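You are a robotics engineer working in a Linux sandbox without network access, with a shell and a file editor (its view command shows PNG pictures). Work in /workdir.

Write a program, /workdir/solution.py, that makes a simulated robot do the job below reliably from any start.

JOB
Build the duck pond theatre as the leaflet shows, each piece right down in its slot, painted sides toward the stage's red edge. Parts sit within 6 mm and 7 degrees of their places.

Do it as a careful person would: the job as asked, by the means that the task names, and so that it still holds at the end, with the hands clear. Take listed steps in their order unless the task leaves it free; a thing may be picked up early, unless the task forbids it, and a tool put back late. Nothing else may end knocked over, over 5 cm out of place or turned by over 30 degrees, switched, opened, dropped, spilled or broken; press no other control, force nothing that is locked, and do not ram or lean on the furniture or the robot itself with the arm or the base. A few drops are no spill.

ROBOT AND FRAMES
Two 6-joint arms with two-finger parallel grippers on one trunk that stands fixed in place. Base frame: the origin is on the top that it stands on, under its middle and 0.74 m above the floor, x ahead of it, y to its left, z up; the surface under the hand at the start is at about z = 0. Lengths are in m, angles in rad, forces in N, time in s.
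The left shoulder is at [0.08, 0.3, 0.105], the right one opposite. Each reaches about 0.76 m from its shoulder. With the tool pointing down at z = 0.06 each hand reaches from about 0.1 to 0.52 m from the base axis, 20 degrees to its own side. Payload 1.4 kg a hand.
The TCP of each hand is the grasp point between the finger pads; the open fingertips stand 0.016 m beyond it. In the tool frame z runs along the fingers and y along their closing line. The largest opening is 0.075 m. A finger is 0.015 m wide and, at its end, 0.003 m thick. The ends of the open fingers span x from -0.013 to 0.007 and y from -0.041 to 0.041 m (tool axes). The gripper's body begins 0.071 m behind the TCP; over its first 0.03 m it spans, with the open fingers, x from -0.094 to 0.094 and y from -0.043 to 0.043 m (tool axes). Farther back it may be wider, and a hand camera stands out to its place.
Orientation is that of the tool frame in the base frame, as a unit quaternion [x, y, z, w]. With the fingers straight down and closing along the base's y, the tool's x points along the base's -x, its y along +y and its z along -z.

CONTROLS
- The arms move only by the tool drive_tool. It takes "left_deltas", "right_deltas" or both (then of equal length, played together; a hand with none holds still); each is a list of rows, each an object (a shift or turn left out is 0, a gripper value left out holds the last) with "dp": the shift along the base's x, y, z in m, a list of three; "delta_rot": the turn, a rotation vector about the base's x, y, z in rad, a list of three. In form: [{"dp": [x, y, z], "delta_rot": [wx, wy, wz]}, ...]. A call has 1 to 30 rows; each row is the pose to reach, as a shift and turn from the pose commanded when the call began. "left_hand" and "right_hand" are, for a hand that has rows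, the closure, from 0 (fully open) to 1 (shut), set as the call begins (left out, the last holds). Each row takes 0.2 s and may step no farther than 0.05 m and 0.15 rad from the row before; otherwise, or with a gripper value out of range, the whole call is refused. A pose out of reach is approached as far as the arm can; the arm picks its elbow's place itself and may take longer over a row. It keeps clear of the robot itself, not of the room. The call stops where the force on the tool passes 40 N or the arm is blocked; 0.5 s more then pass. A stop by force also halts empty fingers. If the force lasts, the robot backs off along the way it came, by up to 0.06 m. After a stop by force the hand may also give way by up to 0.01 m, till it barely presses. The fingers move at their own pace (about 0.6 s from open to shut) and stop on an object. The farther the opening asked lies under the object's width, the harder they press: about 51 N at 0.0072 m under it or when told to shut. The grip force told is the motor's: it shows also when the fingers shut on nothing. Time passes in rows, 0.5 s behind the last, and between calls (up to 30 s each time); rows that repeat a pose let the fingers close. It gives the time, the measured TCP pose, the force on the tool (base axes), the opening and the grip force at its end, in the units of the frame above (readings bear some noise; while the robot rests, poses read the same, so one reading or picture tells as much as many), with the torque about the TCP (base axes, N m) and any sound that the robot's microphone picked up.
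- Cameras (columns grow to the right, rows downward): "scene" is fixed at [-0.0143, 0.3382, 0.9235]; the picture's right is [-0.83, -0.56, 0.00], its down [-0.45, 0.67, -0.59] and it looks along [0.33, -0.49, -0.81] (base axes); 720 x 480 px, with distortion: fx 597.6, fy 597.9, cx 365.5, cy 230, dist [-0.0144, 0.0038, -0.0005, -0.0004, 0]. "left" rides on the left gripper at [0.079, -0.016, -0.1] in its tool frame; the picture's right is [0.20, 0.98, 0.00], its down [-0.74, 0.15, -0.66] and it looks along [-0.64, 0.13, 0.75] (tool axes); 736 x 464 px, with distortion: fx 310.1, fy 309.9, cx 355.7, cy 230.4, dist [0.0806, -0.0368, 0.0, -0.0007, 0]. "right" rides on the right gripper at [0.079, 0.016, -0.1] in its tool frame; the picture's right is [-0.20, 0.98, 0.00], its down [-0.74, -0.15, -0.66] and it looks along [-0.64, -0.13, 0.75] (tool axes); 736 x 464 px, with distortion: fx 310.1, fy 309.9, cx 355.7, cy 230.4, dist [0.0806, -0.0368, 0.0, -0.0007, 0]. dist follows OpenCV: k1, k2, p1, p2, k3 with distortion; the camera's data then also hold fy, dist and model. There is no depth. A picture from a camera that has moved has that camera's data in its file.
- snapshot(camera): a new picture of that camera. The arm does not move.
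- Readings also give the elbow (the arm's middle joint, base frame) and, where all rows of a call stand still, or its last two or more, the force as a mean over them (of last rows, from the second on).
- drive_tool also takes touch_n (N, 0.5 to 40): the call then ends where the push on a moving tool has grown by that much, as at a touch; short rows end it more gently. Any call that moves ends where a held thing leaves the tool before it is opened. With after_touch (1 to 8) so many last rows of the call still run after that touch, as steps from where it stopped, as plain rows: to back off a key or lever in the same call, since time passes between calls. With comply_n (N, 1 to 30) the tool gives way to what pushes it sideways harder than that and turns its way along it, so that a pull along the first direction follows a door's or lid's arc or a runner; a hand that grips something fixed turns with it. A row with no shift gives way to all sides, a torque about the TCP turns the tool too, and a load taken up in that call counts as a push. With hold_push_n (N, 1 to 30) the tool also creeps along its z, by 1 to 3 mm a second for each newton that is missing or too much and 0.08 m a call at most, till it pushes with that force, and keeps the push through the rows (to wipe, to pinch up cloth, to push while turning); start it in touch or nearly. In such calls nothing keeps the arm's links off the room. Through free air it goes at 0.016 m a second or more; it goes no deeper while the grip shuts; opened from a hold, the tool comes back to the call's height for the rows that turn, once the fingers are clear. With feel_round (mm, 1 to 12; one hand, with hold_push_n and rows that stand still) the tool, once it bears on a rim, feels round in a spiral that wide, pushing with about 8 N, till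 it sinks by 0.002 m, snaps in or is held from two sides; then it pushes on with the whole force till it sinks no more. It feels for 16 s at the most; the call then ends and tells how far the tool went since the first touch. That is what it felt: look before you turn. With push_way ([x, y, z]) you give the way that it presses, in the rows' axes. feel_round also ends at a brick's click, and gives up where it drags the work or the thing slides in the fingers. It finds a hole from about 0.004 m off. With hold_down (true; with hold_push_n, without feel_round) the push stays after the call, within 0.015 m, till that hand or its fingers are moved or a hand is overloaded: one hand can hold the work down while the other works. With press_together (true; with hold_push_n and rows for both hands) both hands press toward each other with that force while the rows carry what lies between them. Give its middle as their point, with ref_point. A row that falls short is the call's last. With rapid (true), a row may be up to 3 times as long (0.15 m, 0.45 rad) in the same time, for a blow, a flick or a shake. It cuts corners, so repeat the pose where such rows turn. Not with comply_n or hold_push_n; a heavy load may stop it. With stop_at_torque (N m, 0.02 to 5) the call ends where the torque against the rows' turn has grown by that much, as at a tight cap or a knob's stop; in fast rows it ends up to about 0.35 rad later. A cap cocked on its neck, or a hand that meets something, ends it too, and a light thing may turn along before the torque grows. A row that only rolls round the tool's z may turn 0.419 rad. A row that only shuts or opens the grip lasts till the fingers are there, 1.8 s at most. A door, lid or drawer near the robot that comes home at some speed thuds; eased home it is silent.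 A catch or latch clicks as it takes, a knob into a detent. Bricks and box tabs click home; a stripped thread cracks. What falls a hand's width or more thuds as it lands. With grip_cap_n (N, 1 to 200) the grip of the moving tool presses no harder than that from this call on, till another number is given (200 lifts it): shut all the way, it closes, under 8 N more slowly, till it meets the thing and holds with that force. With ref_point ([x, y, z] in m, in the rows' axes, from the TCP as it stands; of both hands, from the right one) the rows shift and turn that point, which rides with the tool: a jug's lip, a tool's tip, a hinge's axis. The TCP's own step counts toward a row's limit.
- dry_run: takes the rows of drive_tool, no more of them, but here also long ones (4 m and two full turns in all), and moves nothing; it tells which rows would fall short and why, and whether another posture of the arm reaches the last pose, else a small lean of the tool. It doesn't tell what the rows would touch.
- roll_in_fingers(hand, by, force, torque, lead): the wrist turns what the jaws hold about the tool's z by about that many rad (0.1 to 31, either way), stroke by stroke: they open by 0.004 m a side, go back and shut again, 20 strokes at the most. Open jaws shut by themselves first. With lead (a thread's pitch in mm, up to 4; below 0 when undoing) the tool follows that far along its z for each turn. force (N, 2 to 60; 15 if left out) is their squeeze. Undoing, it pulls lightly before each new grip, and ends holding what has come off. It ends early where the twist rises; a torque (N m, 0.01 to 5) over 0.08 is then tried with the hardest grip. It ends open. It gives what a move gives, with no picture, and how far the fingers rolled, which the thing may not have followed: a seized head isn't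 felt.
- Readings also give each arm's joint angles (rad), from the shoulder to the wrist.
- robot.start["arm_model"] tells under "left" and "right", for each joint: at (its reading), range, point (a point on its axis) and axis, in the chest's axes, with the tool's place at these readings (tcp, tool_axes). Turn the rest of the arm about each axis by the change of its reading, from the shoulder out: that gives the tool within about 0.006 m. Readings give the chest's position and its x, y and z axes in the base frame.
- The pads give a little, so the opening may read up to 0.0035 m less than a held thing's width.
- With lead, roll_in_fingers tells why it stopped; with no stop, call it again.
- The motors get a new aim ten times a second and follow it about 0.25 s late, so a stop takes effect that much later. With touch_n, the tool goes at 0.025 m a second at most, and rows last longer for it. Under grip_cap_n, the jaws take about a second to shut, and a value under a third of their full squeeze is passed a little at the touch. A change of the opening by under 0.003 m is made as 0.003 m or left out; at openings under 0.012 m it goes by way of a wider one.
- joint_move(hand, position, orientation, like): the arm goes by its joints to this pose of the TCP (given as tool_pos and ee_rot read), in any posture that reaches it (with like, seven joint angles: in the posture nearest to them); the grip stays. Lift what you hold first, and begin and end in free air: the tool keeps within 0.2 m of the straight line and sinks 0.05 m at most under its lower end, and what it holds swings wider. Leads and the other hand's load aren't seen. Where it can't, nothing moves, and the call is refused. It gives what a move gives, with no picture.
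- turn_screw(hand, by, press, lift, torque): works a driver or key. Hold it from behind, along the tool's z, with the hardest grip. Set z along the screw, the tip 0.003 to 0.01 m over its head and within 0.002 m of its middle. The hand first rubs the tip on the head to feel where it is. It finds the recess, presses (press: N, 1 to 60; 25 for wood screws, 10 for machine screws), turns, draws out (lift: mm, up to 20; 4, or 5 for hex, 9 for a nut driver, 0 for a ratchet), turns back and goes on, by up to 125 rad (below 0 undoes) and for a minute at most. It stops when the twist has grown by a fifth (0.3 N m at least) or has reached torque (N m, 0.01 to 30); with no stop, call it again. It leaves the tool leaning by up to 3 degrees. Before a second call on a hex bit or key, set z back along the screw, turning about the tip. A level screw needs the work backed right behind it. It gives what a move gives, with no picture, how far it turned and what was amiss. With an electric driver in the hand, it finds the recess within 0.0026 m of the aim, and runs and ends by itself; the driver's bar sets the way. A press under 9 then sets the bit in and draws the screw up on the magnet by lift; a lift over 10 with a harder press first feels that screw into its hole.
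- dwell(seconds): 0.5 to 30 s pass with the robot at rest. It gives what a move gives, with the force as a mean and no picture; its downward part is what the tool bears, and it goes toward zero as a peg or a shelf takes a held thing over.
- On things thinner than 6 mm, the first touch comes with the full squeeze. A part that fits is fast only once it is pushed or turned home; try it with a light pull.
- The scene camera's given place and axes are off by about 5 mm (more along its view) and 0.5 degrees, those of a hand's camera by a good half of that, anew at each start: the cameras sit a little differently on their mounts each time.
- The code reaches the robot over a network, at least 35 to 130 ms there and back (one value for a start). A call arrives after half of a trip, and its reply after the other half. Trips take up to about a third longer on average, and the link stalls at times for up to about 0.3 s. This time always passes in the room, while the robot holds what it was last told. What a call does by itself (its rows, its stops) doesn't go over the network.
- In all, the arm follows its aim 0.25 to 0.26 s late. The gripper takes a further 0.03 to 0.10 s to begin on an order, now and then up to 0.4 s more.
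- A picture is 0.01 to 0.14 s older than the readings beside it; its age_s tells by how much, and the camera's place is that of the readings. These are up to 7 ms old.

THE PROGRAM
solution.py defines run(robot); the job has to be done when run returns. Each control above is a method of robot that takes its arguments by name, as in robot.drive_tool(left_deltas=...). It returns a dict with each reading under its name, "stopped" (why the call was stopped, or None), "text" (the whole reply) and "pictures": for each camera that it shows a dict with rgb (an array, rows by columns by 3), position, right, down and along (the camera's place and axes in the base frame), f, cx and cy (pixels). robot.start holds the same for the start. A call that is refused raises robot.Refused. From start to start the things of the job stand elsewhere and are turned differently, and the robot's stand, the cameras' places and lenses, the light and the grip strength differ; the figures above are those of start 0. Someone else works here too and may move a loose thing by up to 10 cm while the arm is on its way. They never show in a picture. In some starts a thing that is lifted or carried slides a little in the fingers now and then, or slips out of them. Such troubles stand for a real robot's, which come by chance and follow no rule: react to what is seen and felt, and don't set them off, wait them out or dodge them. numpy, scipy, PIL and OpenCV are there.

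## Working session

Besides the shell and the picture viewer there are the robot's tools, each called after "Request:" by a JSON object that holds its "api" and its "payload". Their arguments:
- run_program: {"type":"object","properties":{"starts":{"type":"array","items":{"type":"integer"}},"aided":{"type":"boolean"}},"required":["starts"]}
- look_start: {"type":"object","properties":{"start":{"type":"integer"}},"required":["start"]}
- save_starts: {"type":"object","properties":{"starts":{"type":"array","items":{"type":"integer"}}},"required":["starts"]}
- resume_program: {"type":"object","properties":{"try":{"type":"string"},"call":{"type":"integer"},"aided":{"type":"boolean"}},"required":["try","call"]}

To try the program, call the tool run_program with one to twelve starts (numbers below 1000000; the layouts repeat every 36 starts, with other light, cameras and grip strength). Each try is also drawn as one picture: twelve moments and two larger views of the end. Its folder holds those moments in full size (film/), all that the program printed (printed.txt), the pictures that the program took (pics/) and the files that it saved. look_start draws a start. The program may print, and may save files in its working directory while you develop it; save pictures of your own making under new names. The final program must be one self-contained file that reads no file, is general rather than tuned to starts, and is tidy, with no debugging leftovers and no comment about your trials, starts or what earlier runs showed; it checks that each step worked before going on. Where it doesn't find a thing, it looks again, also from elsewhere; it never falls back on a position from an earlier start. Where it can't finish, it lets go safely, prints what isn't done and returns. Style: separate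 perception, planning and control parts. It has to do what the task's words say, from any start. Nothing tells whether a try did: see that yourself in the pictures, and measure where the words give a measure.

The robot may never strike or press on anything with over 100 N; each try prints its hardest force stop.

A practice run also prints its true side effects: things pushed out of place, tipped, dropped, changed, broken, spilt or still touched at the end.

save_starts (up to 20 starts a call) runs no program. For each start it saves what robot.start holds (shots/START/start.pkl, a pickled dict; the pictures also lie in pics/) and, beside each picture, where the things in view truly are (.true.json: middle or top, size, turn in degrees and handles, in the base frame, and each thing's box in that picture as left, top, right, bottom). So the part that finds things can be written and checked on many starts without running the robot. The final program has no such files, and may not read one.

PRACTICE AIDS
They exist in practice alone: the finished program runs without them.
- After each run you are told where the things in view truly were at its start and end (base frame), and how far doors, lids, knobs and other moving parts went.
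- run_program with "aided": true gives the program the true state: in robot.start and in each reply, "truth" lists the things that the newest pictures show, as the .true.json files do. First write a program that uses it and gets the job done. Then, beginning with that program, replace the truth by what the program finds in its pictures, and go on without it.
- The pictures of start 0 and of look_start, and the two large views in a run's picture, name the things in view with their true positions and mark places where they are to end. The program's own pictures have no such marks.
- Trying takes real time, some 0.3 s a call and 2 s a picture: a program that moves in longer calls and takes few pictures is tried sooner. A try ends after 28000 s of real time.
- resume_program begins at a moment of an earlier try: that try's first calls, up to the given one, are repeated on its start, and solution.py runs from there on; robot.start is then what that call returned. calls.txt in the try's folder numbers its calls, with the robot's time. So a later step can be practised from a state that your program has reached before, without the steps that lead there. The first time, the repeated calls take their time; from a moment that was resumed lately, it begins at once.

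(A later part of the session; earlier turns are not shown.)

Request:
{"api": "run_program", "payload": {"starts": [936035,936000,936002,936004,936009,936012,936013,936021,936022,936026,936028,936034]}}

```text
start 936035: the program ran to its end; ended at 1410 s after 595 calls; force stops 0; side effects: none; picture: runs/032_start936035/film.png
truly, at the start (base frame, m): sky flat middle [0.459, 0.107, 0.088], turned -90.0 degrees; hill flat middle [0.459, -0.427, 0.056], turned -90.0 degrees; apple tree middle [0.389, 0.162, 0.073], turned -90.0 degrees; cherry tree middle [0.389, 0.052, 0.073], turned -90.0 degrees; long wave strip middle [0.389, -0.427, 0.032], turned -90.0 degrees; mother duck middle [0.319, 0.161, 0.046], turned -90.0 degrees; duckling middle [0.319, 0.046, 0.034], turned -90.0 degrees; duckling middle [0.319, -0.364, 0.034], turned -90.0 degrees; short wave strip middle [0.254, 0.107, 0.026], turned -90.0 degrees; reed clump middle [0.319, -0.435, 0.046], turned -90.0 degrees; reed clump middle [0.319, -0.5, 0.046], turned -90.0 degrees; card sun middle [0.196, 0.107, 0.059], turned -90.0 degrees; curtain pillar middle [0.254, -0.382, 0.087], turned -90.0 degrees; curtain pillar middle [0.254, -0.472, 0.087], turned -90.0 degrees; star arch middle [0.439, -0.16, 0.029], turned -90.0 degrees
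truly, at the end (base frame, m): sky flat middle [0.359, -0.161, 0.093], turned -90.0 degrees; hill flat middle [0.331, -0.16, 0.061], turned -90.0 degrees; apple tree middle [0.306, -0.094, 0.078], turned -90.0 degrees; cherry tree middle [0.303, -0.226, 0.078], turned -89.0 degrees; long wave strip middle [0.275, -0.16, 0.037], turned -90.0 degrees; mother duck middle [0.247, -0.116, 0.051], turned -90.0 degrees; duckling middle [0.247, -0.175, 0.039], turned -90.0 degrees; duckling middle [0.248, -0.219, 0.039], turned -90.0 degrees; short wave strip middle [0.219, -0.16, 0.031], turned -90.0 degrees; reed clump middle [0.219, -0.084, 0.051], turned -90.0 degrees; reed clump middle [0.219, -0.236, 0.051], turned -90.0 degrees; card sun middle [0.359, -0.212, 0.161], turned -90.0 degrees; curtain pillar middle [0.193, -0.052, 0.092], turned -90.0 degrees; curtain pillar middle [0.193, -0.268, 0.092], turned -90.0 degrees; star arch middle [0.193, -0.16, 0.177], turned -90.0 degrees; cam toy leaflet middle [0.604, 0.76, 0.253], turned -90.0 degrees
FORCED []
UNFINISHED []
calls 595 real 2319 in calls 1816 cpu 267 MB 389

start 936000: the program ran to its end; ended at 1489 s after 620 calls; force stops 0; side effects: none; picture: runs/032_start936000/film.png
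truly, at the start (base frame, m): sky flat middle [0.459, 0.107, 0.088], turned -90.0 degrees; hill flat middle [0.459, -0.427, 0.056], turned -90.0 degrees; apple tree middle [0.389, 0.162, 0.073], turned -90.0 degrees; cherry tree middle [0.389, 0.052, 0.073], turned -90.0 degrees; long wave strip middle [0.389, -0.427, 0.032], turned -90.0 degrees; mother duck middle [0.319, 0.161, 0.046], turned -90.0 degrees; duckling middle [0.319, 0.046, 0.034], turned -90.0 degrees; duckling middle [0.319, -0.364, 0.034], turned -90.0 degrees; short wave strip middle [0.254, 0.107, 0.026], turned -90.0 degrees; reed clump middle [0.319, -0.435, 0.046], turned -90.0 degrees; reed clump middle [0.319, -0.5, 0.046], turned -90.0 degrees; card sun middle [0.196, 0.107, 0.059], turned -90.0 degrees; curtain pillar middle [0.254, -0.382, 0.087], turned -90.0 degrees; curtain pillar middle [0.254, -0.472, 0.087], turned -90.0 degrees; star arch middle [0.439, -0.16, 0.029], turned -90.0 degrees
truly, at the end (base frame, m): sky flat middle [0.359, -0.16, 0.093], turned -90.0 degrees; hill flat middle [0.331, -0.16, 0.061], turned -90.0 degrees; apple tree middle [0.306, -0.094, 0.078], turned -90.0 degrees; cherry tree middle [0.303, -0.227, 0.078], turned -90.0 degrees; long wave strip middle [0.275, -0.16, 0.037], turned -90.0 degrees; mother duck middle [0.247, -0.116, 0.051], turned -90.0 degrees; duckling middle [0.248, -0.175, 0.039], turned -90.0 degrees; duckling middle [0.247, -0.219, 0.039], turned -90.0 degrees; short wave strip middle [0.219, -0.16, 0.031], turned -90.0 degrees; reed clump middle [0.219, -0.084, 0.051], turned -92.0 degrees; reed clump middle [0.219, -0.236, 0.051], turned -90.0 degrees; card sun middle [0.359, -0.211, 0.161], turned -90.0 degrees; curtain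 pillar middle [0.193, -0.052, 0.092], turned -90.0 degrees; curtain pillar middle [0.193, -0.269, 0.092], turned -90.0 degrees; star arch middle [0.193, -0.16, 0.177], turned -90.0 degrees
FORCED ['first duckling']
laid down first duckling 305
UNFINISHED []
calls 620 real 2364 in calls 1866 cpu 273 MB 459

start 936002: the program ran to its end; ended at 1451 s after 587 calls; force stops 0; side effects: none; picture: runs/032_start936002/film.png
truly, at the start (base frame, m): sky flat middle [0.459, 0.107, 0.088], turned -90.0 degrees; hill flat middle [0.459, -0.427, 0.056], turned -90.0 degrees; apple tree middle [0.389, 0.162, 0.073], turned -90.0 degrees; cherry tree middle [0.389, 0.052, 0.073], turned -90.0 degrees; long wave strip middle [0.389, -0.427, 0.032], turned -90.0 degrees; mother duck middle [0.319, 0.161, 0.046], turned -90.0 degrees; duckling middle [0.319, 0.046, 0.034], turned -90.0 degrees; duckling middle [0.319, -0.364, 0.034], turned -90.0 degrees; short wave strip middle [0.254, 0.107, 0.026], turned -90.0 degrees; reed clump middle [0.319, -0.435, 0.046], turned -90.0 degrees; reed clump middle [0.319, -0.5, 0.046], turned -90.0 degrees; card sun middle [0.196, 0.107, 0.059], turned -90.0 degrees; curtain pillar middle [0.254, -0.382, 0.087], turned -90.0 degrees; curtain pillar middle [0.254, -0.472, 0.087], turned -90.0 degrees; star arch middle [0.439, -0.16, 0.029], turned -90.0 degrees; theatre stage middle [0.277, -0.16, 0.019], turned -90.0 degrees
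truly, at the end (base frame, m): sky flat middle [0.359, -0.161, 0.093], turned -90.0 degrees; hill flat middle [0.331, -0.16, 0.061], turned -90.0 degrees; apple tree middle [0.306, -0.094, 0.078], turned -90.0 degrees; cherry tree middle [0.303, -0.226, 0.078], turned -90.0 degrees; long wave strip middle [0.275, -0.159, 0.037], turned -90.0 degrees; mother duck middle [0.247, -0.116, 0.051], turned -90.0 degrees; duckling middle [0.247, -0.175, 0.039], turned -90.0 degrees; duckling middle [0.247, -0.219, 0.039], turned -90.0 degrees; short wave strip middle [0.219, -0.16, 0.031], turned -90.0 degrees; reed clump middle [0.219, -0.084, 0.051], turned -92.0 degrees; card sun middle [0.359, -0.212, 0.161], turned -90.0 degrees; curtain pillar middle [0.193, -0.052, 0.092], turned -90.0 degrees; curtain pillar middle [0.193, -0.268, 0.092], turned -89.0 degrees; star arch middle [0.193, -0.16, 0.177], turned -90.0 degrees
FORCED []
UNFINISHED []
calls 587 real 2338 in calls 1844 cpu 277 MB 386

start 936004: the program ran to its end; ended at 1638 s after 649 calls; force stops 0; side effects: none; picture: runs/032_start936004/film.png
truly, at the start (base frame, m): sky flat middle [0.459, 0.107, 0.088], turned -90.0 degrees; hill flat middle [0.459, -0.427, 0.056], turned -90.0 degrees; apple tree middle [0.389, 0.162, 0.073], turned -90.0 degrees; cherry tree middle [0.389, 0.052, 0.073], turned -90.0 degrees; long wave strip middle [0.389, -0.427, 0.032], turned -90.0 degrees; mother duck middle [0.319, 0.161, 0.046], turned -90.0 degrees; duckling middle [0.319, 0.046, 0.034], turned -90.0 degrees; duckling middle [0.319, -0.364, 0.034], turned -90.0 degrees; short wave strip middle [0.254, 0.107, 0.026], turned -90.0 degrees; reed clump middle [0.319, -0.435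, 0.046], turned -90.0 degrees; reed clump middle [0.319, -0.5, 0.046], turned -90.0 degrees; card sun middle [0.196, 0.107, 0.059], turned -90.0 degrees; curtain pillar middle [0.254, -0.382, 0.087], turned -90.0 degrees; curtain pillar middle [0.254, -0.472, 0.087], turned -90.0 degrees; star arch middle [0.439, -0.16, 0.029], turned -90.0 degrees
truly, at the end (base frame, m): sky flat middle [0.359, -0.161, 0.093], turned -90.0 degrees; hill flat middle [0.331, -0.16, 0.061], turned -90.0 degrees; apple tree middle [0.303, -0.094, 0.078], turned -90.0 degrees; cherry tree middle [0.303, -0.227, 0.078], turned -89.0 degrees; long wave strip middle [0.275, -0.16, 0.037], turned -90.0 degrees; mother duck middle [0.247, -0.116, 0.051], turned -90.0 degrees; duckling middle [0.247, -0.175, 0.039], turned -90.0 degrees; duckling middle [0.247, -0.219, 0.039], turned -90.0 degrees; short wave strip middle [0.219, -0.16, 0.031], turned -90.0 degrees; reed clump middle [0.219, -0.084, 0.051], turned -92.0 degrees; reed clump middle [0.219, -0.237, 0.051], turned -90.0 degrees; card sun middle [0.359, -0.212, 0.161], turned -91.0 degrees; curtain pillar middle [0.193, -0.052, 0.092], turned -90.0 degrees; curtain pillar middle [0.193, -0.268, 0.092], turned -90.0 degrees; star arch middle [0.193, -0.16, 0.177], turned -90.0 degrees
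FORCED ['right reed']
laid down right reed 402
A step failed: the right reed is not where it was
UNFINISHED []
calls 649 real 2572 in calls 2051 cpu 302 MB 476

start 936009: the program ran to its end; ended at 1416 s after 610 calls; force stops 0; side effects: none; picture: runs/032_start936009/film.png
truly, at the start (base frame, m): sky flat middle [0.459, 0.207, 0.088], turned -90.0 degrees; hill flat middle [0.459, -0.327, 0.056], turned -90.0 degrees; apple tree middle [0.389, 0.262, 0.073], turned -90.0 degrees; cherry tree middle [0.389, 0.152, 0.073], turned -90.0 degrees; long wave strip middle [0.389, -0.327, 0.032], turned -90.0 degrees; mother duck middle [0.319, 0.261, 0.046], turned -90.0 degrees; duckling middle [0.319, 0.146, 0.034], turned -90.0 degrees; duckling middle [0.319, -0.264, 0.034], turned -90.0 degrees; short wave strip middle [0.254, 0.207, 0.026], turned -90.0 degrees; reed clump middle [0.319, -0.335, 0.046], turned -90.0 degrees; reed clump middle [0.319, -0.4, 0.046], turned -90.0 degrees; curtain pillar middle [0.254, -0.281, 0.087], turned -90.0 degrees; curtain pillar middle [0.254, -0.372, 0.087], turned -90.0 degrees; star arch middle [0.439, -0.06, 0.029], turned -90.0 degrees; theatre board middle [0.324, -0.06, 0.03], turned -90.0 degrees; theatre leaflet middle [0.602, -0.106, 0.133], turned -91.0 degrees
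truly, at the end (base frame, m): sky flat middle [0.359, -0.061, 0.093], turned -90.0 degrees; hill flat middle [0.331, -0.06, 0.061], turned -90.0 degrees; apple tree middle [0.303, 0.006, 0.078], turned -90.0 degrees; cherry tree middle [0.303, -0.127, 0.078], turned -90.0 degrees; long wave strip middle [0.275, -0.06, 0.037], turned -90.0 degrees; mother duck middle [0.247, -0.016, 0.051], turned -90.0 degrees; duckling middle [0.247, -0.075, 0.039], turned -90.0 degrees; duckling middle [0.247, -0.119, 0.039], turned -90.0 degrees; short wave strip middle [0.219, -0.06, 0.031], turned -90.0 degrees; reed clump middle [0.219, -0.136, 0.051], turned -90.0 degrees; card sun middle [0.359, -0.114, 0.161], turned -90.0 degrees; curtain pillar middle [0.193, 0.048, 0.092], turned -90.0 degrees; curtain pillar middle [0.193, -0.168, 0.092], turned -89.0 degrees; star arch middle [0.193, -0.06, 0.177], turned -90.0 degrees
FORCED []
A step failed: the right pillar is not where it was
UNFINISHED []
calls 610 real 2348 in calls 1843 cpu 277 MB 388

start 936012: the program ran to its end; ended at 1453 s after 598 calls; force stops 0; side effects: none; picture: runs/032_start936012/film.png
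truly, at the start (base frame, m): sky flat middle [0.459, 0.107, 0.088], turned -90.0 degrees; hill flat middle [0.459, -0.427, 0.056], turned -90.0 degrees; apple tree middle [0.389, 0.162, 0.073], turned -90.0 degrees; cherry tree middle [0.389, 0.052, 0.073], turned -90.0 degrees; long wave strip middle [0.389, -0.427, 0.032], turned -90.0 degrees; mother duck middle [0.319, 0.161, 0.046], turned -90.0 degrees; duckling middle [0.319, 0.046, 0.034], turned -90.0 degrees; duckling middle [0.319, -0.364, 0.034], turned -90.0 degrees; short wave strip middle [0.254, 0.107, 0.026], turned -90.0 degrees; reed clump middle [0.319, -0.435, 0.046], turned -90.0 degrees; reed clump middle [0.319, -0.5, 0.046], turned -90.0 degrees; card sun middle [0.196, 0.107, 0.059], turned -90.0 degrees; curtain pillar middle [0.254, -0.382, 0.087], turned -90.0 degrees; curtain pillar middle [0.254, -0.472, 0.087], turned -90.0 degrees; star arch middle [0.439, -0.16, 0.029], turned -90.0 degrees
truly, at the end (base frame, m): sky flat middle [0.359, -0.161, 0.093], turned -90.0 degrees; hill flat middle [0.331, -0.16, 0.061], turned -90.0 degrees; apple tree middle [0.303, -0.094, 0.078], turned -90.0 degrees; cherry tree middle [0.303, -0.226, 0.078], turned -90.0 degrees; long wave strip middle [0.275, -0.161, 0.037], turned -90.0 degrees; mother duck middle [0.247, -0.116, 0.051], turned -90.0 degrees; duckling middle [0.247, -0.175, 0.039], turned -90.0 degrees; duckling middle [0.247, -0.219, 0.039], turned -90.0 degrees; short wave strip middle [0.219, -0.161, 0.031], turned -90.0 degrees; reed clump middle [0.219, -0.084, 0.051], turned -90.0 degrees; reed clump middle [0.219, -0.236, 0.051], turned -90.0 degrees; card sun middle [0.358, -0.212, 0.161], turned -90.0 degrees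; curtain pillar middle [0.193, -0.053, 0.092], turned -90.0 degrees; curtain pillar middle [0.193, -0.268, 0.092], turned -90.0 degrees; star arch middle [0.193, -0.161, 0.177], turned -90.0 degrees
FORCED []
UNFINISHED []
calls 598 real 2316 in calls 1826 cpu 262 MB 385

start 936013: the program ran to its end; ended at 1684 s after 739 calls; force stops 0; side effects: none; picture: runs/032_start936013/film.png
truly, at the start (base frame, m): sky flat middle [0.459, 0.107, 0.088], turned -90.0 degrees; hill flat middle [0.459, -0.427, 0.056], turned -90.0 degrees; apple tree middle [0.389, 0.162, 0.073], turned -90.0 degrees; cherry tree middle [0.389, 0.052, 0.073], turned -90.0 degrees; long wave strip middle [0.389, -0.427, 0.032], turned -90.0 degrees; mother duck middle [0.319, 0.161, 0.046], turned -90.0 degrees; duckling middle [0.319, 0.046, 0.034], turned -90.0 degrees; duckling middle [0.319, -0.364, 0.034], turned -90.0 degrees; short wave strip middle [0.254, 0.107, 0.026], turned -90.0 degrees; reed clump middle [0.319, -0.435, 0.046], turned -90.0 degrees; reed clump middle [0.319, -0.5, 0.046], turned -90.0 degrees; card sun middle [0.196, 0.107, 0.059], turned -90.0 degrees; curtain pillar middle [0.254, -0.382, 0.087], turned -90.0 degrees; curtain pillar middle [0.254, -0.472, 0.087], turned -90.0 degrees; star arch middle [0.439, -0.16, 0.029], turned -90.0 degrees
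truly, at the end (base frame, m): sky flat middle [0.359, -0.16, 0.093], turned -90.0 degrees; hill flat middle [0.331, -0.161, 0.061], turned -90.0 degrees; apple tree middle [0.306, -0.095, 0.078], turned -90.0 degrees; cherry tree middle [0.303, -0.226, 0.078], turned -89.0 degrees; long wave strip middle [0.275, -0.16, 0.037], turned -90.0 degrees; mother duck middle [0.247, -0.116, 0.051], turned -90.0 degrees; duckling middle [0.247, -0.176, 0.039], turned -90.0 degrees; duckling middle [0.247, -0.219, 0.039], turned -90.0 degrees; short wave strip middle [0.219, -0.161, 0.031], turned -90.0 degrees; reed clump middle [0.219, -0.084, 0.051], turned -91.0 degrees; reed clump middle [0.219, -0.237, 0.051], turned -90.0 degrees; card sun middle [0.359, -0.212, 0.161], turned -90.0 degrees; curtain pillar middle [0.193, -0.053, 0.092], turned -90.0 degrees; curtain pillar middle [0.193, -0.268, 0.092], turned -90.0 degrees; star arch middle [0.193, -0.16, 0.177], turned -90.0 degrees
FORCED []
A step failed: the sky does not go in
UNFINISHED []
calls 739 real 3006 in calls 2508 cpu 289 MB 385

start 936021: the program ran to its end; ended at 1835 s after 754 calls; force stops 0; side effects: none; picture: runs/032_start936021/film.png
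truly, at the start (base frame, m): sky flat middle [0.509, 0.107, 0.088], turned -90.0 degrees; hill flat middle [0.509, -0.427, 0.056], turned -90.0 degrees; apple tree middle [0.439, 0.162, 0.073], turned -90.0 degrees; cherry tree middle [0.439, 0.052, 0.073], turned -90.0 degrees; long wave strip middle [0.439, -0.427, 0.032], turned -90.0 degrees; mother duck middle [0.369, 0.161, 0.046], turned -90.0 degrees; duckling middle [0.369, 0.046, 0.034], turned -90.0 degrees; duckling middle [0.369, -0.364, 0.034], turned -90.0 degrees; short wave strip middle [0.304, 0.107, 0.026], turned -90.0 degrees; reed clump middle [0.369, -0.435, 0.046], turned -90.0 degrees; reed clump middle [0.369, -0.5, 0.046], turned -90.0 degrees; card sun middle [0.246, 0.107, 0.059], turned -90.0 degrees; curtain pillar middle [0.304, -0.382, 0.087], turned -90.0 degrees; curtain pillar middle [0.304, -0.472, 0.087], turned -90.0 degrees; star arch middle [0.489, -0.16, 0.029], turned -90.0 degrees; theatre stage middle [0.327, -0.16, 0.019], turned -90.0 degrees
truly, at the end (base frame, m): sky flat middle [0.409, -0.16, 0.093], turned -90.0 degrees; hill flat middle [0.381, -0.16, 0.061], turned -90.0 degrees; apple tree middle [0.353, -0.094, 0.078], turned -90.0 degrees; cherry tree middle [0.353, -0.227, 0.078], turned -90.0 degrees; long wave strip middle [0.325, -0.16, 0.037], turned -90.0 degrees; mother duck middle [0.297, -0.116, 0.051], turned -90.0 degrees; duckling middle [0.297, -0.175, 0.039], turned -90.0 degrees; duckling middle [0.297, -0.219, 0.039], turned -90.0 degrees; short wave strip middle [0.269, -0.16, 0.031], turned -90.0 degrees; reed clump middle [0.269, -0.083, 0.051], turned -91.0 degrees; reed clump middle [0.269, -0.236, 0.051], turned -90.0 degrees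; card sun middle [0.409, -0.212, 0.161], turned -90.0 degrees; curtain pillar middle [0.243, -0.052, 0.092], turned -90.0 degrees; curtain pillar middle [0.243, -0.268, 0.092], turned -91.0 degrees; star arch middle [0.243, -0.16, 0.177], turned -90.0 degrees
FORCED ['right pillar']
A step failed: the hill is not where it was
A step failed: the hill is not where it was
A step failed: the hill is not where it was
laid down right pillar 614
!! 628 drive_tool stopped in row 7 (right hand): the held thing left the tool; the commanded pose is now the measured one ["right joints allow a turn about the tool's z of: [2.618, -1.396]", 'stopped in row 7 (right hand): the held thing left the tool; the commanded pose is now the measured one']
A step failed: the right arm stopped: stopped in row 7 (right hand): the held thing left the tool; the commanded pose is now the measured one
A step failed: the right pillar has slipped out of the right hand
UNFINISHED []
calls 754 real 3220 in calls 2619 cpu 382 MB 387

start 936022: the program ran to its end; ended at 1423 s after 595 calls; force stops 0; side effects: none; picture: runs/032_start936022/film.png
truly, at the start (base frame, m): sky flat middle [0.459, 0.107, 0.088], turned -90.0 degrees; hill flat middle [0.459, -0.427, 0.056], turned -90.0 degrees; apple tree middle [0.389, 0.162, 0.073], turned -90.0 degrees; cherry tree middle [0.389, 0.052, 0.073], turned -90.0 degrees; long wave strip middle [0.389, -0.427, 0.032], turned -90.0 degrees; mother duck middle [0.319, 0.161, 0.046], turned -90.0 degrees; duckling middle [0.319, 0.046, 0.034], turned -90.0 degrees; duckling middle [0.319, -0.364, 0.034], turned -90.0 degrees; short wave strip middle [0.254, 0.107, 0.026], turned -90.0 degrees; reed clump middle [0.319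, -0.435, 0.046], turned -90.0 degrees; reed clump middle [0.319, -0.5, 0.046], turned -90.0 degrees; card sun middle [0.196, 0.107, 0.059], turned -90.0 degrees; curtain pillar middle [0.254, -0.382, 0.087], turned -90.0 degrees; curtain pillar middle [0.254, -0.472, 0.087], turned -90.0 degrees; star arch middle [0.439, -0.16, 0.029], turned -90.0 degrees
truly, at the end (base frame, m): sky flat middle [0.359, -0.16, 0.093], turned -90.0 degrees; hill flat middle [0.331, -0.161, 0.061], turned -90.0 degrees; apple tree middle [0.306, -0.094, 0.078], turned -90.0 degrees; cherry tree middle [0.303, -0.226, 0.078], turned -90.0 degrees; long wave strip middle [0.275, -0.16, 0.037], turned -90.0 degrees; mother duck middle [0.247, -0.117, 0.051], turned -90.0 degrees; duckling middle [0.247, -0.175, 0.039], turned -90.0 degrees; duckling middle [0.247, -0.219, 0.039], turned -90.0 degrees; short wave strip middle [0.219, -0.16, 0.031], turned -90.0 degrees; reed clump middle [0.219, -0.084, 0.051], turned -92.0 degrees; reed clump middle [0.219, -0.236, 0.051], turned -90.0 degrees; card sun middle [0.358, -0.212, 0.161], turned -90.0 degrees; curtain pillar middle [0.193, -0.053, 0.092], turned -90.0 degrees; curtain pillar middle [0.193, -0.268, 0.092], turned -89.0 degrees; star arch middle [0.193, -0.161, 0.177], turned -90.0 degrees
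FORCED []
!! 498 drive_tool None ['right hand out of reach, approached as far as the arm can: row 8 (row 8: the arm would meet the other arm; short by 0.006 m and 0.0 rad)', "right joints allow a turn about the tool's z of: [2.618, 0.0]"]
A step failed: the right arm stopped: out of reach
!! 501 drive_tool None ['right hand out of reach, approached as far as the arm can: row 8 (row 8: the arm would meet the other arm; short by 0.008 m and 0.0 rad)', "right joints allow a turn about the tool's z of: [2.618, 0.0]"]
A step failed: the right arm stopped: out of reach
!! 504 drive_tool None ['right hand out of reach, approached as far as the arm can: row 6 (row 6: the arm would meet the other arm; short by 0.005 m and 0.0 rad)', "right joints allow a turn about the tool's z of: [2.618, 0.0]"]
A step failed: the right arm stopped: out of reach
UNFINISHED []
calls 595 real 2361 in calls 1884 cpu 263 MB 386

start 936026: the program ran to its end; ended at 1381 s after 590 calls; force stops 0; side effects: none; picture: runs/032_start936026/film.png
truly, at the start (base frame, m): sky flat middle [0.459, 0.207, 0.088], turned -90.0 degrees; hill flat middle [0.459, -0.327, 0.056], turned -90.0 degrees; apple tree middle [0.389, 0.262, 0.073], turned -90.0 degrees; cherry tree middle [0.389, 0.152, 0.073], turned -90.0 degrees; long wave strip middle [0.389, -0.327, 0.032], turned -90.0 degrees; mother duck middle [0.319, 0.261, 0.046], turned -90.0 degrees; duckling middle [0.319, 0.146, 0.034], turned -90.0 degrees; duckling middle [0.319, -0.264, 0.034], turned -90.0 degrees; short wave strip middle [0.254, 0.207, 0.026], turned -90.0 degrees; reed clump middle [0.319, -0.335, 0.046], turned -90.0 degrees; reed clump middle [0.319, -0.4, 0.046], turned -90.0 degrees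; card sun middle [0.196, 0.207, 0.059], turned -90.0 degrees; curtain pillar middle [0.254, -0.281, 0.087], turned -90.0 degrees; curtain pillar middle [0.254, -0.372, 0.087], turned -90.0 degrees; star arch middle [0.439, -0.06, 0.029], turned -90.0 degrees; theatre board middle [0.324, -0.06, 0.03], turned -90.0 degrees
truly, at the end (base frame, m): sky flat middle [0.359, -0.06, 0.093], turned -90.0 degrees; hill flat middle [0.331, -0.06, 0.061], turned -90.0 degrees; apple tree middle [0.303, 0.006, 0.078], turned -90.0 degrees; cherry tree middle [0.303, -0.127, 0.078], turned -90.0 degrees; long wave strip middle [0.275, -0.06, 0.037], turned -90.0 degrees; mother duck middle [0.247, -0.016, 0.051], turned -89.0 degrees; duckling middle [0.247, -0.075, 0.039], turned -90.0 degrees; duckling middle [0.247, -0.119, 0.039], turned -90.0 degrees; short wave strip middle [0.219, -0.06, 0.031], turned -90.0 degrees; reed clump middle [0.219, 0.016, 0.051], turned -90.0 degrees; reed clump middle [0.219, -0.136, 0.051], turned -90.0 degrees; card sun middle [0.359, -0.111, 0.161], turned -90.0 degrees; curtain pillar middle [0.193, 0.048, 0.092], turned -90.0 degrees; curtain pillar middle [0.193, -0.169, 0.092], turned -89.0 degrees; star arch middle [0.193, -0.061, 0.177], turned -90.0 degrees
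FORCED []
UNFINISHED []
calls 590 real 2216 in calls 1756 cpu 250 MB 386

start 936028: the program ran to its end; ended at 1487 s after 621 calls; force stops 0; side effects: none; picture: runs/032_start936028/film.png
truly, at the start (base frame, m): sky flat middle [0.459, 0.057, 0.088], turned -90.0 degrees; hill flat middle [0.459, -0.477, 0.056], turned -90.0 degrees; apple tree middle [0.389, 0.112, 0.073], turned -90.0 degrees; cherry tree middle [0.389, 0.002, 0.073], turned -90.0 degrees; long wave strip middle [0.389, -0.477, 0.032], turned -90.0 degrees; mother duck middle [0.319, 0.111, 0.046], turned -90.0 degrees; duckling middle [0.319, -0.004, 0.034], turned -90.0 degrees; duckling middle [0.319, -0.414, 0.034], turned -90.0 degrees; short wave strip middle [0.254, 0.057, 0.026], turned -90.0 degrees; reed clump middle [0.319, -0.485, 0.046], turned -90.0 degrees; reed clump middle [0.319, -0.55, 0.046], turned -90.0 degrees; card sun middle [0.196, 0.057, 0.059], turned -90.0 degrees; curtain pillar middle [0.254, -0.432, 0.087], turned -90.0 degrees; curtain pillar middle [0.254, -0.522, 0.087], turned -90.0 degrees; star arch middle [0.439, -0.21, 0.029], turned -90.0 degrees; theatre stage middle [0.277, -0.21, 0.019], turned -90.0 degrees
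truly, at the end (base frame, m): sky flat middle [0.359, -0.211, 0.093], turned -90.0 degrees; hill flat middle [0.331, -0.21, 0.061], turned -90.0 degrees; apple tree middle [0.303, -0.144, 0.078], turned -90.0 degrees; cherry tree middle [0.306, -0.276, 0.078], turned -90.0 degrees; long wave strip middle [0.275, -0.209, 0.037], turned -90.0 degrees; mother duck middle [0.247, -0.167, 0.051], turned -90.0 degrees; duckling middle [0.247, -0.225, 0.039], turned -90.0 degrees; duckling middle [0.247, -0.269, 0.039], turned -90.0 degrees; short wave strip middle [0.219, -0.21, 0.031], turned -90.0 degrees; reed clump middle [0.219, -0.287, 0.051], turned -90.0 degrees; card sun middle [0.359, -0.262, 0.161], turned -90.0 degrees; curtain pillar middle [0.193, -0.102, 0.092], turned -91.0 degrees; curtain pillar middle [0.193, -0.318, 0.092], turned -89.0 degrees; star arch middle [0.193, -0.21, 0.177], turned -90.0 degrees; theatre stage middle [0.277, -0.21, 0.019], turned -90.0 degrees
FORCED []
UNFINISHED []
calls 621 real 2494 in calls 1990 cpu 282 MB 387

start 936034: the program ran to its end; ended at 1616 s after 654 calls; force stops 0; side effects: none; picture: runs/032_start936034/film.png
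truly, at the start (base frame, m): sky flat middle [0.459, 0.107, 0.088], turned -90.0 degrees; hill flat middle [0.459, -0.427, 0.056], turned -90.0 degrees; apple tree middle [0.389, 0.162, 0.073], turned -90.0 degrees; cherry tree middle [0.389, 0.052, 0.073], turned -90.0 degrees; long wave strip middle [0.389, -0.427, 0.032], turned -90.0 degrees; mother duck middle [0.319, 0.161, 0.046], turned -90.0 degrees; duckling middle [0.319, 0.046, 0.034], turned -90.0 degrees; duckling middle [0.319, -0.364, 0.034], turned -90.0 degrees; short wave strip middle [0.254, 0.107, 0.026], turned -90.0 degrees; reed clump middle [0.319, -0.435, 0.046], turned -90.0 degrees; reed clump middle [0.319, -0.5, 0.046], turned -90.0 degrees; card sun middle [0.196, 0.107, 0.059], turned -90.0 degrees; curtain pillar middle [0.254, -0.382, 0.087], turned -90.0 degrees; curtain pillar middle [0.254, -0.472, 0.087], turned -90.0 degrees; star arch middle [0.439, -0.16, 0.029], turned -90.0 degrees; theatre stage middle [0.277, -0.16, 0.019], turned -90.0 degrees
truly, at the end (base frame, m): sky flat middle [0.359, -0.16, 0.093], turned -90.0 degrees; hill flat middle [0.331, -0.16, 0.061], turned -90.0 degrees; apple tree middle [0.306, -0.095, 0.078], turned -90.0 degrees; cherry tree middle [0.303, -0.225, 0.078], turned -90.0 degrees; long wave strip middle [0.275, -0.16, 0.037], turned -90.0 degrees; mother duck middle [0.247, -0.116, 0.051], turned -90.0 degrees; duckling middle [0.248, -0.175, 0.039], turned -90.0 degrees; duckling middle [0.247, -0.219, 0.039], turned -90.0 degrees; short wave strip middle [0.219, -0.159, 0.031], turned -90.0 degrees; reed clump middle [0.219, -0.084, 0.051], turned -90.0 degrees; card sun middle [0.359, -0.212, 0.161], turned -90.0 degrees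; curtain pillar middle [0.193, -0.052, 0.092], turned -90.0 degrees; curtain pillar middle [0.193, -0.269, 0.092], turned -90.0 degrees; star arch middle [0.193, -0.161, 0.177], turned -90.0 degrees
FORCED ['right pillar']
laid down right pillar 533
UNFINISHED []
calls 654 real 2638 in calls 2083 cpu 305 MB 381
```

```bash
cd /workdir/runs; grep -n "" 032_start936022/full.txt | grep -A32 -m1 "== \[49" | cut -c1-230 | grep -v "look" | head -50; echo ------; grep -v "look\|settle" 032_start936013/full.txt | sed -n '/== .*sky/,/== .*sun/p' | cut -c1-200 | head -60
```

```text
------
== [32] sky t=72 cpu=35
  [32] grasp sky left [ 0.  -0.6 -0.8] [  0.   0. 103.] 0.004
  [40] shut [-0.3 -0.1  1.1 -2.1 -0.9 -2. ] 0.0034 0.004
  [42] grip [ 0.9  0.   1.  -0.7  0.7 -0.5]
== [42] sky t=121 cpu=39
  [66] lined [-0.6  3.8 -5.8 38.1 14.   4. ] 8 [-0.1  0.1 -1.   1.5  1.2  0. ]
  [67] plunged [-0.6  3.  11.8 -0.2  3.1  8.6] 0
  [68] pushed [-0.5  3.  12.6 -0.   3.  12.3]
  [91] lined [-2.4  0.9  1.6 17.8 12.6 -5.2] 8 [-0.1  0.1 -1.   1.5  1.2  0. ]
  [92] plunged [-3.1  1.5 13.2 -3.7  1.6 11.1] 1
  [93] pushed [-2.   1.7 13.4 -2.2  1.7 13.6]
  [113] jolted sky
  [114] lined [-0.3  2.9 -1.7 22.   6.8 -3.2] 8 [-0.1  0.1 -1.   1.5  1.2  0. ]
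  [115] plunged [-0.9  4.6 12.3 -1.1  4.6  9.8] 2
  [116] pushed [-1.5  3.8 12.9 -1.6  3.8 12.8]
  [128] lined [ 0.1 -0.6  1.9  4.5  3.9  3. ] 4 [-0.1  0.1 -1.   1.5  1.2  0. ]
  [129] plunged [-3.   1.3 12.9 -2.7  1.3 12. ] 3
  [130] pushed [-1.8  1.6 13.  -1.3  1.6 13.5]
  [150] lined [-1.2  1.3 -3.6 13.8  4.7 -0.8] 8 [-0.1  0.1 -1.   1.5  1.2  0. ]
  [151] plunged [-1.7  2.7 11.9 -1.7  2.7 11. ] 4
  [152] pushed [-1.   2.8 12.9 -0.7  2.8 12.8]
  [171] lined [ 1.  -1.1  4.7  3.6 -3.9 -2.3] 8 [-0.1  0.1 -1.   1.5  1.2  0. ]
  [172] plunged [-0.2 -1.1 13.2 -0.4 -1.1 12.1] 5
  [173] pushed [ 0.5 -1.2 12.6  0.4 -1.2 13.5]
A step failed: the sky does not go in
== [175] sky t=365 cpu=67
  [192] lined [-0.1  0.5  0.7 12.8  9.3  1.8] 4 [-0.1  0.1 -1.   1.5  1.2  0. ]
  [193] plunged [-2.7  2.8 13.3 -2.5  2.8 11.7] 0
  [194] pushed [-0.2  0.4  2.1 -0.5  0.4  1.3]
  [197] sunk [ 0.   0.   0.2 -0.1  0.   0.2] True -0.052416354072439726
  [201] left [-0.1 -0.1  0.2 -0.1 -0.1  0.1] -0.05572557239015546
  [205] survey sky:True/-62
== [205] sun t=430 cpu=79
```

```bash
cd /workdir/runs; sed -n '/== .*hill/,/== .*apple/p' 032_start936021/full.txt | grep -v "proposal\|settle" | cut -c1-210 | head -70
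```

```text
== [134] hill t=290 cpu=67
  [136] grasp hill right [ 0.  -0.5 -0.9] [ 0. 33. 57.] 0.004
    look 138 right b:562/0.94 stage:340/1.00 hill:240/0.96 [-0.1 1. -0. -0.2 -3.5 -2.5] [-0.1 -0.1 0.  0.3 -0.1 -0.8] [-0.1 0.1 0.  0. -0.5 -0.8]
    look 140 right b:382/0.92 stage:212/1.00 hill:247/0.95 [0.1 0.5 0.1 0.2 0.8 0.8] [-0. -0.1 -0.  0.4 0. -0.6] [-0.  0.  0. -0. -0.6 -0.2]
  [142] shut [-0.2  0.7 -0.6  4.4  4.7  0.4] 0.0032 0.004
    look 145 right b:472/0.95 stage:277/1.00 hill:238/0.90 [ 0.3 0.3 -0.2 -1.6 -1.3 -0.1] [-0.1 -0.1 0.  0.2 -0.1 -0.4] [ 0.7 -0.3  2.1 -11.5 -6.9 -4. ]
  [145] grip [ 2.8 -0.2 -1.9  2.8 14.7  5.4]
== [145] hill t=322 cpu=71
    look 149 left b:48/0.94 stage:0/0.00 hill:278/0.96 [ 0.2 0.1 -0.5 4.2 -0.5 -0.5] [-0. 0. 0. 0. -0. -0.] [ -1.  -0.5  0.8  6.6 -11.2 12. ]
    look 150 right b:0/0.00 stage:0/0.00 hill:233/0.74 [-0.1 0.  0.1 0.8 0.8 0.4] [ 0. -0. 0. 0. -0. 0.] [-0.1 0.1 -0. -1. -0.6 -0.4]
    look 150 right b:0/0.00 stage:0/0.00 hill:230/0.72 J:hill [ 0. -0.  0.  0.6 0.5 -0.2] [ 0. 0. -0. -0. -0. 0.] [ 0.7  0.4 -0.3 -7.9  4.2 -11.6]
    look 150 right b:0/0.00 stage:0/0.00 hill:234/0.73 J:hill [ 0. -0.  0.  0.7 0.5 -0.3] [ 0. 0. 0. -0. -0. 0.] [ 1.1  0.4 -0.6 -10.5  5.8 -15.7]
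  [150] grasp hill left [0.  0.3 0.9] [ 0.  77.  12.7] 0.004
    look 153 left b:399/0.89 stage:467/0.91 hill:104/0.92 [ 1.3 -0.7 -0.8 0.6 1.1 -2.7] [-0.1 0. -0. -0.2 -0.3 0.2] [ 0.5 -0.8 0. -0.5 -0.4 -3.6]
    look 156 left b:407/0.91 stage:509/0.86 hill:52/0.87 [ 0.7 -0.1 -0.4 1.4 0.3 0.1] [-0.1 0. -0. -0.2 -0.3 0.2] [ 0.2 0. -0.1 -0.1 -0.2 -0.8]
  [157] shut [0.3 1.2 0.8 0.6 2.4 2.2] 0.003 0.004
== [160] hill t=365 cpu=76
    look 164 right b:169/0.90 stage:40/0.95 hill:474/0.87 [ 0. -0. -0.6 -3.2 3.5 -0.2] [-0.  0.  0. -0. -0.  0.1] [ 3.7 -1.6 -0.7 4.6 -7.9 33.4]
    look 165 left b:173/0.99 stage:728/0.79 hill:45/0.91 [-0.8 -0.3 -0.7 -3.4 1.5 -2. ] [ 0. -0.  0.1 0.3 0.4 -0.5] [-0.1 0.2 -0.2 -2.5 0.1 0.5]
  [165] grasp hill right [ 0.   0.3 -0.9] [  0. -99.  38.] 0.004
    look 168 right b:0/0.00 stage:0/0.00 hill:63/0.37 [ 0.2 -0.3 2.2 6.8 -6.9 -2.2] [ 0. -0. 0. -0. 0. 0.] [ 0.  0. -0.1 -1.9 0.6 0.6]
    look 168 right b:0/0.00 stage:0/0.00 hill:47/0.64 J:hill [ 0.1 -0.2 1.2 3.3 -3.5 -1.1] [ 0. -0. 0. -0. -0. 0.] [  2.2  25.2  4.2 -24.3  39.7 -221.6]
    look 168 right b:0/0.00 stage:0/0.00 hill:40/0.81 J:hill [ 0.1 -0.2 0.7 0.5 -3.9 -1. ] [-0. 0. -0. 0. -0. -0.] [ -6.3  46.4  9.1 -32.5  54.6 -297.2]
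  [168] jolted hill
A step failed: the hill is not where it was
== [169] hill t=396 cpu=80
    look 171 right b:21/1.00 stage:0/0.00 hill:133/0.05 [-0.5 0.1 -0.4 0.3 3.  0.1] [ 0. -0. -0. -0. -0. 0.] [ 16.3 27.9  2.9 12.8 -19.6 113. ]
    look 171 right b:21/1.00 stage:0/0.00 hill:197/0.05 J:hill [-0.5 0. -0.4 0.3 3.1 -0. ] [ 0. -0. 0. 0. 0. 0.] [ -2.4 16.8  3.2 24.6 -37.7 215.3]
    look 171 right b:22/1.00 stage:0/0.00 hill:492/0.74 J:hill [-0.4 0.2 -0.1 0.5 1.2 2. ] [ 0. -0. 0. 0. -0. 0.] [ 9. -42.7 -8.3 32.3 -47.4 288.8]
  [171] jolted hill
    look 172 left b:171/0.94 stage:699/0.76 hill:53/0.77 [ 0.4 1.6 -0.2 0.7 -0.8 6.6] [ 0. -0.1 0.1 1.2 -0.7 -1.2] [ 0.2 0. -0.4 -0.7 2.2 -1.9]
    look 172 left b:171/0.93 stage:699/0.76 hill:51/0.84 J:hill [ 0.3 1.6 -0.3 0.6 -0.8 6.6] [ 0. -0.1 0.1 1.2 -0.8 -1.2] [ -0.4 -1.5 -0.5 -1.4  3.3 -12. ]
    look 172 left b:171/0.95 stage:699/0.77 hill:53/0.83 J:hill [ 0.3 1.6 -0.3 0.6 -0.8 6.7] [ 0. -0.1 0.1 1.2 -0.7 -1.2] [ 1.2  4.4  0.3 -9.4 15.4 -84.8]
    look 176 right b:0/0.00 stage:0/0.00 hill:564/0.81 [-0.3 0. -0.5 -2.2 1.7 0.6] [ 0. -0. -0. -0. 0. 0.] [-0.2 -2.  0.1 -2.1 -1.1 -6.9]
    look 176 right b:0/0.00 stage:0/0.00 hill:564/0.80 J:hill [-0.3 0. -0.5 -2.2 1.7 0.6] [ 0. -0. 0. 0. -0. 0.] [-0.2 -2.  0. -2.1 -1. -6.8]
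    look 176 right b:0/0.00 stage:0/0.00 hill:564/0.80 J:hill [-0.3 -0. -0.5 -2.2 1.8 0.5] [ 0. -0. 0. -0. 0. 0.] [-0.2 -2.1 0. -2.2 -1. -7. ]
    look 177 left b:545/0.84 stage:440/0.85 hill:57/0.86 [-0.1 -0.2 -0.2 -1.7 1.3 -1.7] [-0.  0.  0. -0.4 0.1 0.2] [-0.6 -0.1 0.3 -0.2 0.5 0.7]
  [177] grasp hill right [ 0.   0.5 -0.9] [  0.  -88.   44.3] 0.004
    look 179 right b:0/0.00 stage:0/0.00 hill:47/0.18 [ 0.6 -0.  2.1 7.1 -4.4 -3.1] [ 0. -0. 0. -0. 0. 0.] [-0.1 0.1 -0.  0.2 -0.3 0.2]
    look 179 right b:0/0.00 stage:0/0.00 hill:46/0.21 J:hill [ 0.6 -0.1 2.  6.4 -4.6 -2.9] [ 0. -0. 0. -0. -0. 0.] [ -0.  3.6  0.8 -8.9  4.9 -19.8]
    look 179 right b:0/0.00 stage:0/0.00 hill:40/0.63 J:hill [ 0.3 -0.1 0.8 1.7 -3.3 -1.4] [ 0. -0. 0. -0. 0. -0.] [ -3.3  44.8  12.8 -115.3  64.3 -252.1]
    look 179 right b:0/0.00 stage:0/0.00 [0. 0. 0. 0. 0. 0.] [0. 0. 0. 0. 0. 0.]
A step failed: the hill is not where it was
== [180] hill t=457 cpu=135
    look 184 right b:25/1.00 stage:0/0.00 hill:400/0.91 [-0.2 -0.1 -0.2 -0.5 1.2 -0.1] [ 0. -0. -0. -0. -0. 0.] [ 0.3 0.7 -0.4 1.7 0.7 1.9]
    look 185 left b:0/0.00 stage:0/0.00 hill:36/0.87 [ 0.1 0.3 -0.3 1.1 0.3 1. ] [ 0. 0. 0. 0. 0. -0.] [-0.1 -0.  0.1 -0.6 0.1 -0.4]
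  [185] grasp hill right [ 0.   0.5 -0.9] [  0.  -88.   31.6] 0.004
    look 187 right b:0/0.00 stage:0/0.00 hill:40/0.34 [ 1.6  0.2  1.7  4.4 -10.7 -3.1] [-0. -0. -0. -0. 0. -0.] [-0.1 0.1 -0.1 0.2 -0.4 0.8]
    look 187 right b:0/0.00 stage:0/0.00 hill:34/0.39 J:hill [ 1.2 0.2 1.2 2.7 -8.4 -1. ] [-0. -0. -0. -0. -0. -0.] [ -2.  12.3 -1.1 -81.9 -17.4 -55.5]
    look 187 right b:0/0.00 stage:0/0.00 hill:49/0.56 J:hill [-0.1 -0. -0.1 -0.1 0.8 -0.4] [-0. -0. -0. 0. -0. 0.] [ -4.2  3.5  5.2 -99.4 -20.9 -66.7]
    look 187 right b:0/0.00 stage:0/0.00 [0. 0. 0. 0. 0. 0.] [0. 0. 0. 0. 0. 0.]
A step failed: the hill is not where it was
== [188] hill t=480 cpu=138
    look 192 right b:50/1.00 stage:0/0.00 hill:405/0.89 [-0.2 -0.1 -0.6 -0.7 2.9 -0.5] [ 0. -0. 0. -0. 0. 0.] [ 0.4 -0.6 -0.1 -1. -0.4 -0.3]
    look 193 left b:160/0.73 stage:410/0.76 hill:40/0.75 [-0.  0. -0.1 -0.6 0.5 -0.8] [ 0. -0.  0. -0.5 0.1 -0.1] [-0.2 -0.  0.1 0.  0.4 -0.4]
    look 193 left b:160/0.73 stage:410/0.75 hill:41/0.72 J:hill [-0.1 0. -0.1 -0.5 0.4 -0.8] [ 0. -0.  0. -0.5 0.1 -0.1] [-0.5 1.3 0.3 -3.3 -0. -2.6]
    look 193 left b:160/0.73 stage:411/0.74 hill:41/0.70 J:hill [-0.1 0. -0.1 -0.5 0.3 -0.8] [ 0. -0.  0. -0.5 0.1 -0.1] [-0.5 1.2 0.3 -3.4 -0. -2.7]
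  [193] grasp hill right [ 0.   0.6 -0.8] [  0.  -88.   44.3] 0.004
    look 195 right b:0/0.00 stage:0/0.00 hill:44/0.10 [ 1.4 -0.3 1.1 1.7 -7.4 -3.6] [-0. 0. -0. 0. 0. -0.] [-0.1 0.1 -0. -0.2 -0.4 -0.2]
    look 195 right b:0/0.00 stage:0/0.00 hill:40/0.08 J:hill [ 1.1 -0.1 1.1 2.1 -6.8 -2.3] [ 0. -0. 0. -0. -0. -0.] [ -0.9 11.8 -1.3 -76.4 -11.2 -51.1]
    look 195 right b:0/0.00 stage:0/0.00 hill:37/0.14 J:hill [ 0.9 -0.1 0.9 1.6 -6.5 -1.3] [-0. 0. -0. 0. 0. -0.] [ -5.1 23.9  2.6 -72.1 -10. -47.9]
    look 195 right b:0/0.00 stage:0/0.00 [0. 0. 0. 0. 0. 0.] [0. 0. 0. 0. 0. 0.]
    look 197 right b:0/0.00 stage:0/0.00 hill:125/0.33 [-0. -0.2 0.2 0.7 0.5 -1.2] [ 0. -0. -0. 0. -0. -0.] [-0.1 0.1 -0. -0.2 -0.7 -0.4]
    look 197 right b:0/0.00 stage:0/0.00 hill:124/0.31 J:hill [ 0.1 -0.1 0.1 0.5 0.5 -1.2] [ 0. -0. -0. -0. -0. -0.] [ 0.4 -0.  -0.6 -10.4 -2.  -7.1]
    look 197 right b:0/0.00 stage:0/0.00 hill:42/0.21 J:hill [ 0.9 -0.1 1.  2.3 -5.5 -2.2] [-0. -0. 0. -0. 0. -0.] [ -1.  23.  -3.6 -102.7 -14.8 -68.6]
    look 197 right b:0/0.00 stage:0/0.00 [0. 0. 0. 0. 0. 0.] [0. 0. 0. 0. 0. 0.]
  [199] shut [-0.   0.2  0.8 -0.2  1.9  1.5] 0.0031 0.004
== [202] hill t=518 cpu=142
    look 206 left b:356/0.98 stage:560/0.87 hill:325/0.96 [-0.4 0.2 0.2 -0.8 0.2 -1.4] [-0. -0.  0. -0.3 0.1 -0. ] [ 0.7 -0.8 -0.9 -0.1 -3.9 0.9]
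    look 207 right b:268/0.73 stage:890/0.86 hill:192/0.87 [-0.1 -0.2 -0.4 -1.9 1.3 -0.7] [ 0.  0.  0. -0.2 0.2 -0.5] [-0.5 0.1 0.2 0.6 1.6 1.4]
```

```bash
cd /workdir/runs; sed -n '/== \[42\]/,/\[93\]/p' 032_start936013/full.txt | grep "settle\|lined" | cut -c1-170; grep -n "^== \|!!\|failed" 032_start936022/full.txt | sed -n '/pillar/,$p' | cut -c1-120 | head -20; cd ..; python3 -c "
import cv2,numpy as np
ims=[cv2.resize(cv2.imread('runs/032_start936021/fits/%04d.jpg'%n),(736,464)) for n in (179,195)]
cv2.imwrite('pics/a.png',np.hstack(ims))"
```

```text
  [48] settle [-0.1  0.9  0.4  7.9  0.8  0.3] 5.11>1.02 [-11.3   0.  -18.9  13.6 -10.4   3.3]
  [51] settle [ 0.1  2.3 -5.8 26.5  9.9  2.2] 3.79>1.61 [  5.9  11.7 -16.7   0.    0.    0. ]
  [53] settle [-2.   2.4 -2.4 23.3 10.1  1.7] 1.98>2.61 [ 0.  -5.7 -8.4  0.   0.   5.6]
  [55] settle [-0.8  1.3 -2.8 23.1  7.6  1.5] 2.58>1.30 [  0.    4.5 -13.    0.    0.    0. ]
  [57] settle [ 0.4 -1.   4.3 12.8  0.3  3.1] 1.38>1.23 [ 0.   0.  -7.2  0.   0.   2.7]
  [59] settle [ 0.9 -0.  -1.8 23.2  8.1  4.7] 0.93>1.19 [0.  6.4 3.5 0.  0.  0. ]
  [61] settle [-1.1  1.6 -3.6 30.6 15.5  5.6] 1.07>1.70 [ 0.  -3.8  0.   0.   0.   4.9]
  [63] settle [-1.7  1.9  0.6 28.  12.6  5.6] 1.64>2.43 [ 0.8  0.  -7.6  0.   0.   0. ]
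  [65] settle [-1.   4.  -6.2 38.9 15.2  3.7] 2.92>3.19 [ 1.9  0.   0.  -8.1  0.  -6.2]
  [66] lined [-0.6  3.8 -5.8 38.1 14.   4. ] 8 [-0.1  0.1 -1.   1.5  1.2  0. ]
  [70] settle [-1.7  2.5 -0.2  4.8  0.4  1.5] 4.25>3.05 [  0.    0.    0.  -18.5  -7.5   0. ]
  [76] settle [-1.8  2.2 -0.2 21.3  8.1  1.4] 5.03>2.53 [  0.   17.7 -27.3   0.    0.    3.9]
  [78] settle [-3.1  2.  -3.3 23.5 14.3 -0.4] 2.30>3.20 [  0.    8.2 -11.6   0.    0.    0. ]
  [80] settle [-1.9  2.2 -1.4 21.8  8.3 -4.9] 3.33>2.53 [  0.    0.  -12.    0.    0.   -7.2]
  [82] settle [-1.1  0.1 -2.7 20.2  8.7 -7. ] 2.57>1.24 [  0.    5.8 -12.9   0.    0.    0. ]
  [84] settle [-1.6  0.4 -0.5 19.2  6.7 -8.9] 1.05>1.66 [ 0.  -5.1  0.   0.   0.  -3.8]
  [86] settle [-0.9  0.8  0.5 18.3  6.3 -7. ] 1.38>1.30 [-1.3  0.  -4.3  0.   0.   0. ]
  [88] settle [-1.2 -0.9  2.4 13.6  8.7 -5.4] 1.36>1.55 [-1.7  5.9 -7.5  0.   0.   5. ]
  [90] settle [-2.1  1.   1.7 17.8 12.6 -4.4] 1.48>2.48 [-2.6  4.5  0.   0.   0.   0. ]
  [91] lined [-2.4  0.9  1.6 17.8 12.6 -5.2] 8 [-0.1  0.1 -1.   1.5  1.2  0. ]
631:== [472] left pillar t=1118 cpu=213
640:== [482] left pillar t=1145 cpu=216
661:!! 498 drive_tool None ['right hand out of reach, approached as far as the arm can: row 8 (row 8: the arm would meet
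662:A step failed: the right arm stopped: out of reach
663:!! 501 drive_tool None ['right hand out of reach, approached as far as the arm can: row 8 (row 8: the arm would meet
664:A step failed: the right arm stopped: out of reach
665:!! 504 drive_tool None ['right hand out of reach, approached as far as the arm can: row 6 (row 6: the arm would meet
666:A step failed: the right arm stopped: out of reach
667:== [504] right pillar t=1190 cpu=221
678:== [515] right pillar t=1218 cpu=224
718:== [537] arch t=1263 cpu=233
773:== [554] arch t=1318 cpu=243
857:== [594] end t=1414 cpu=263
```

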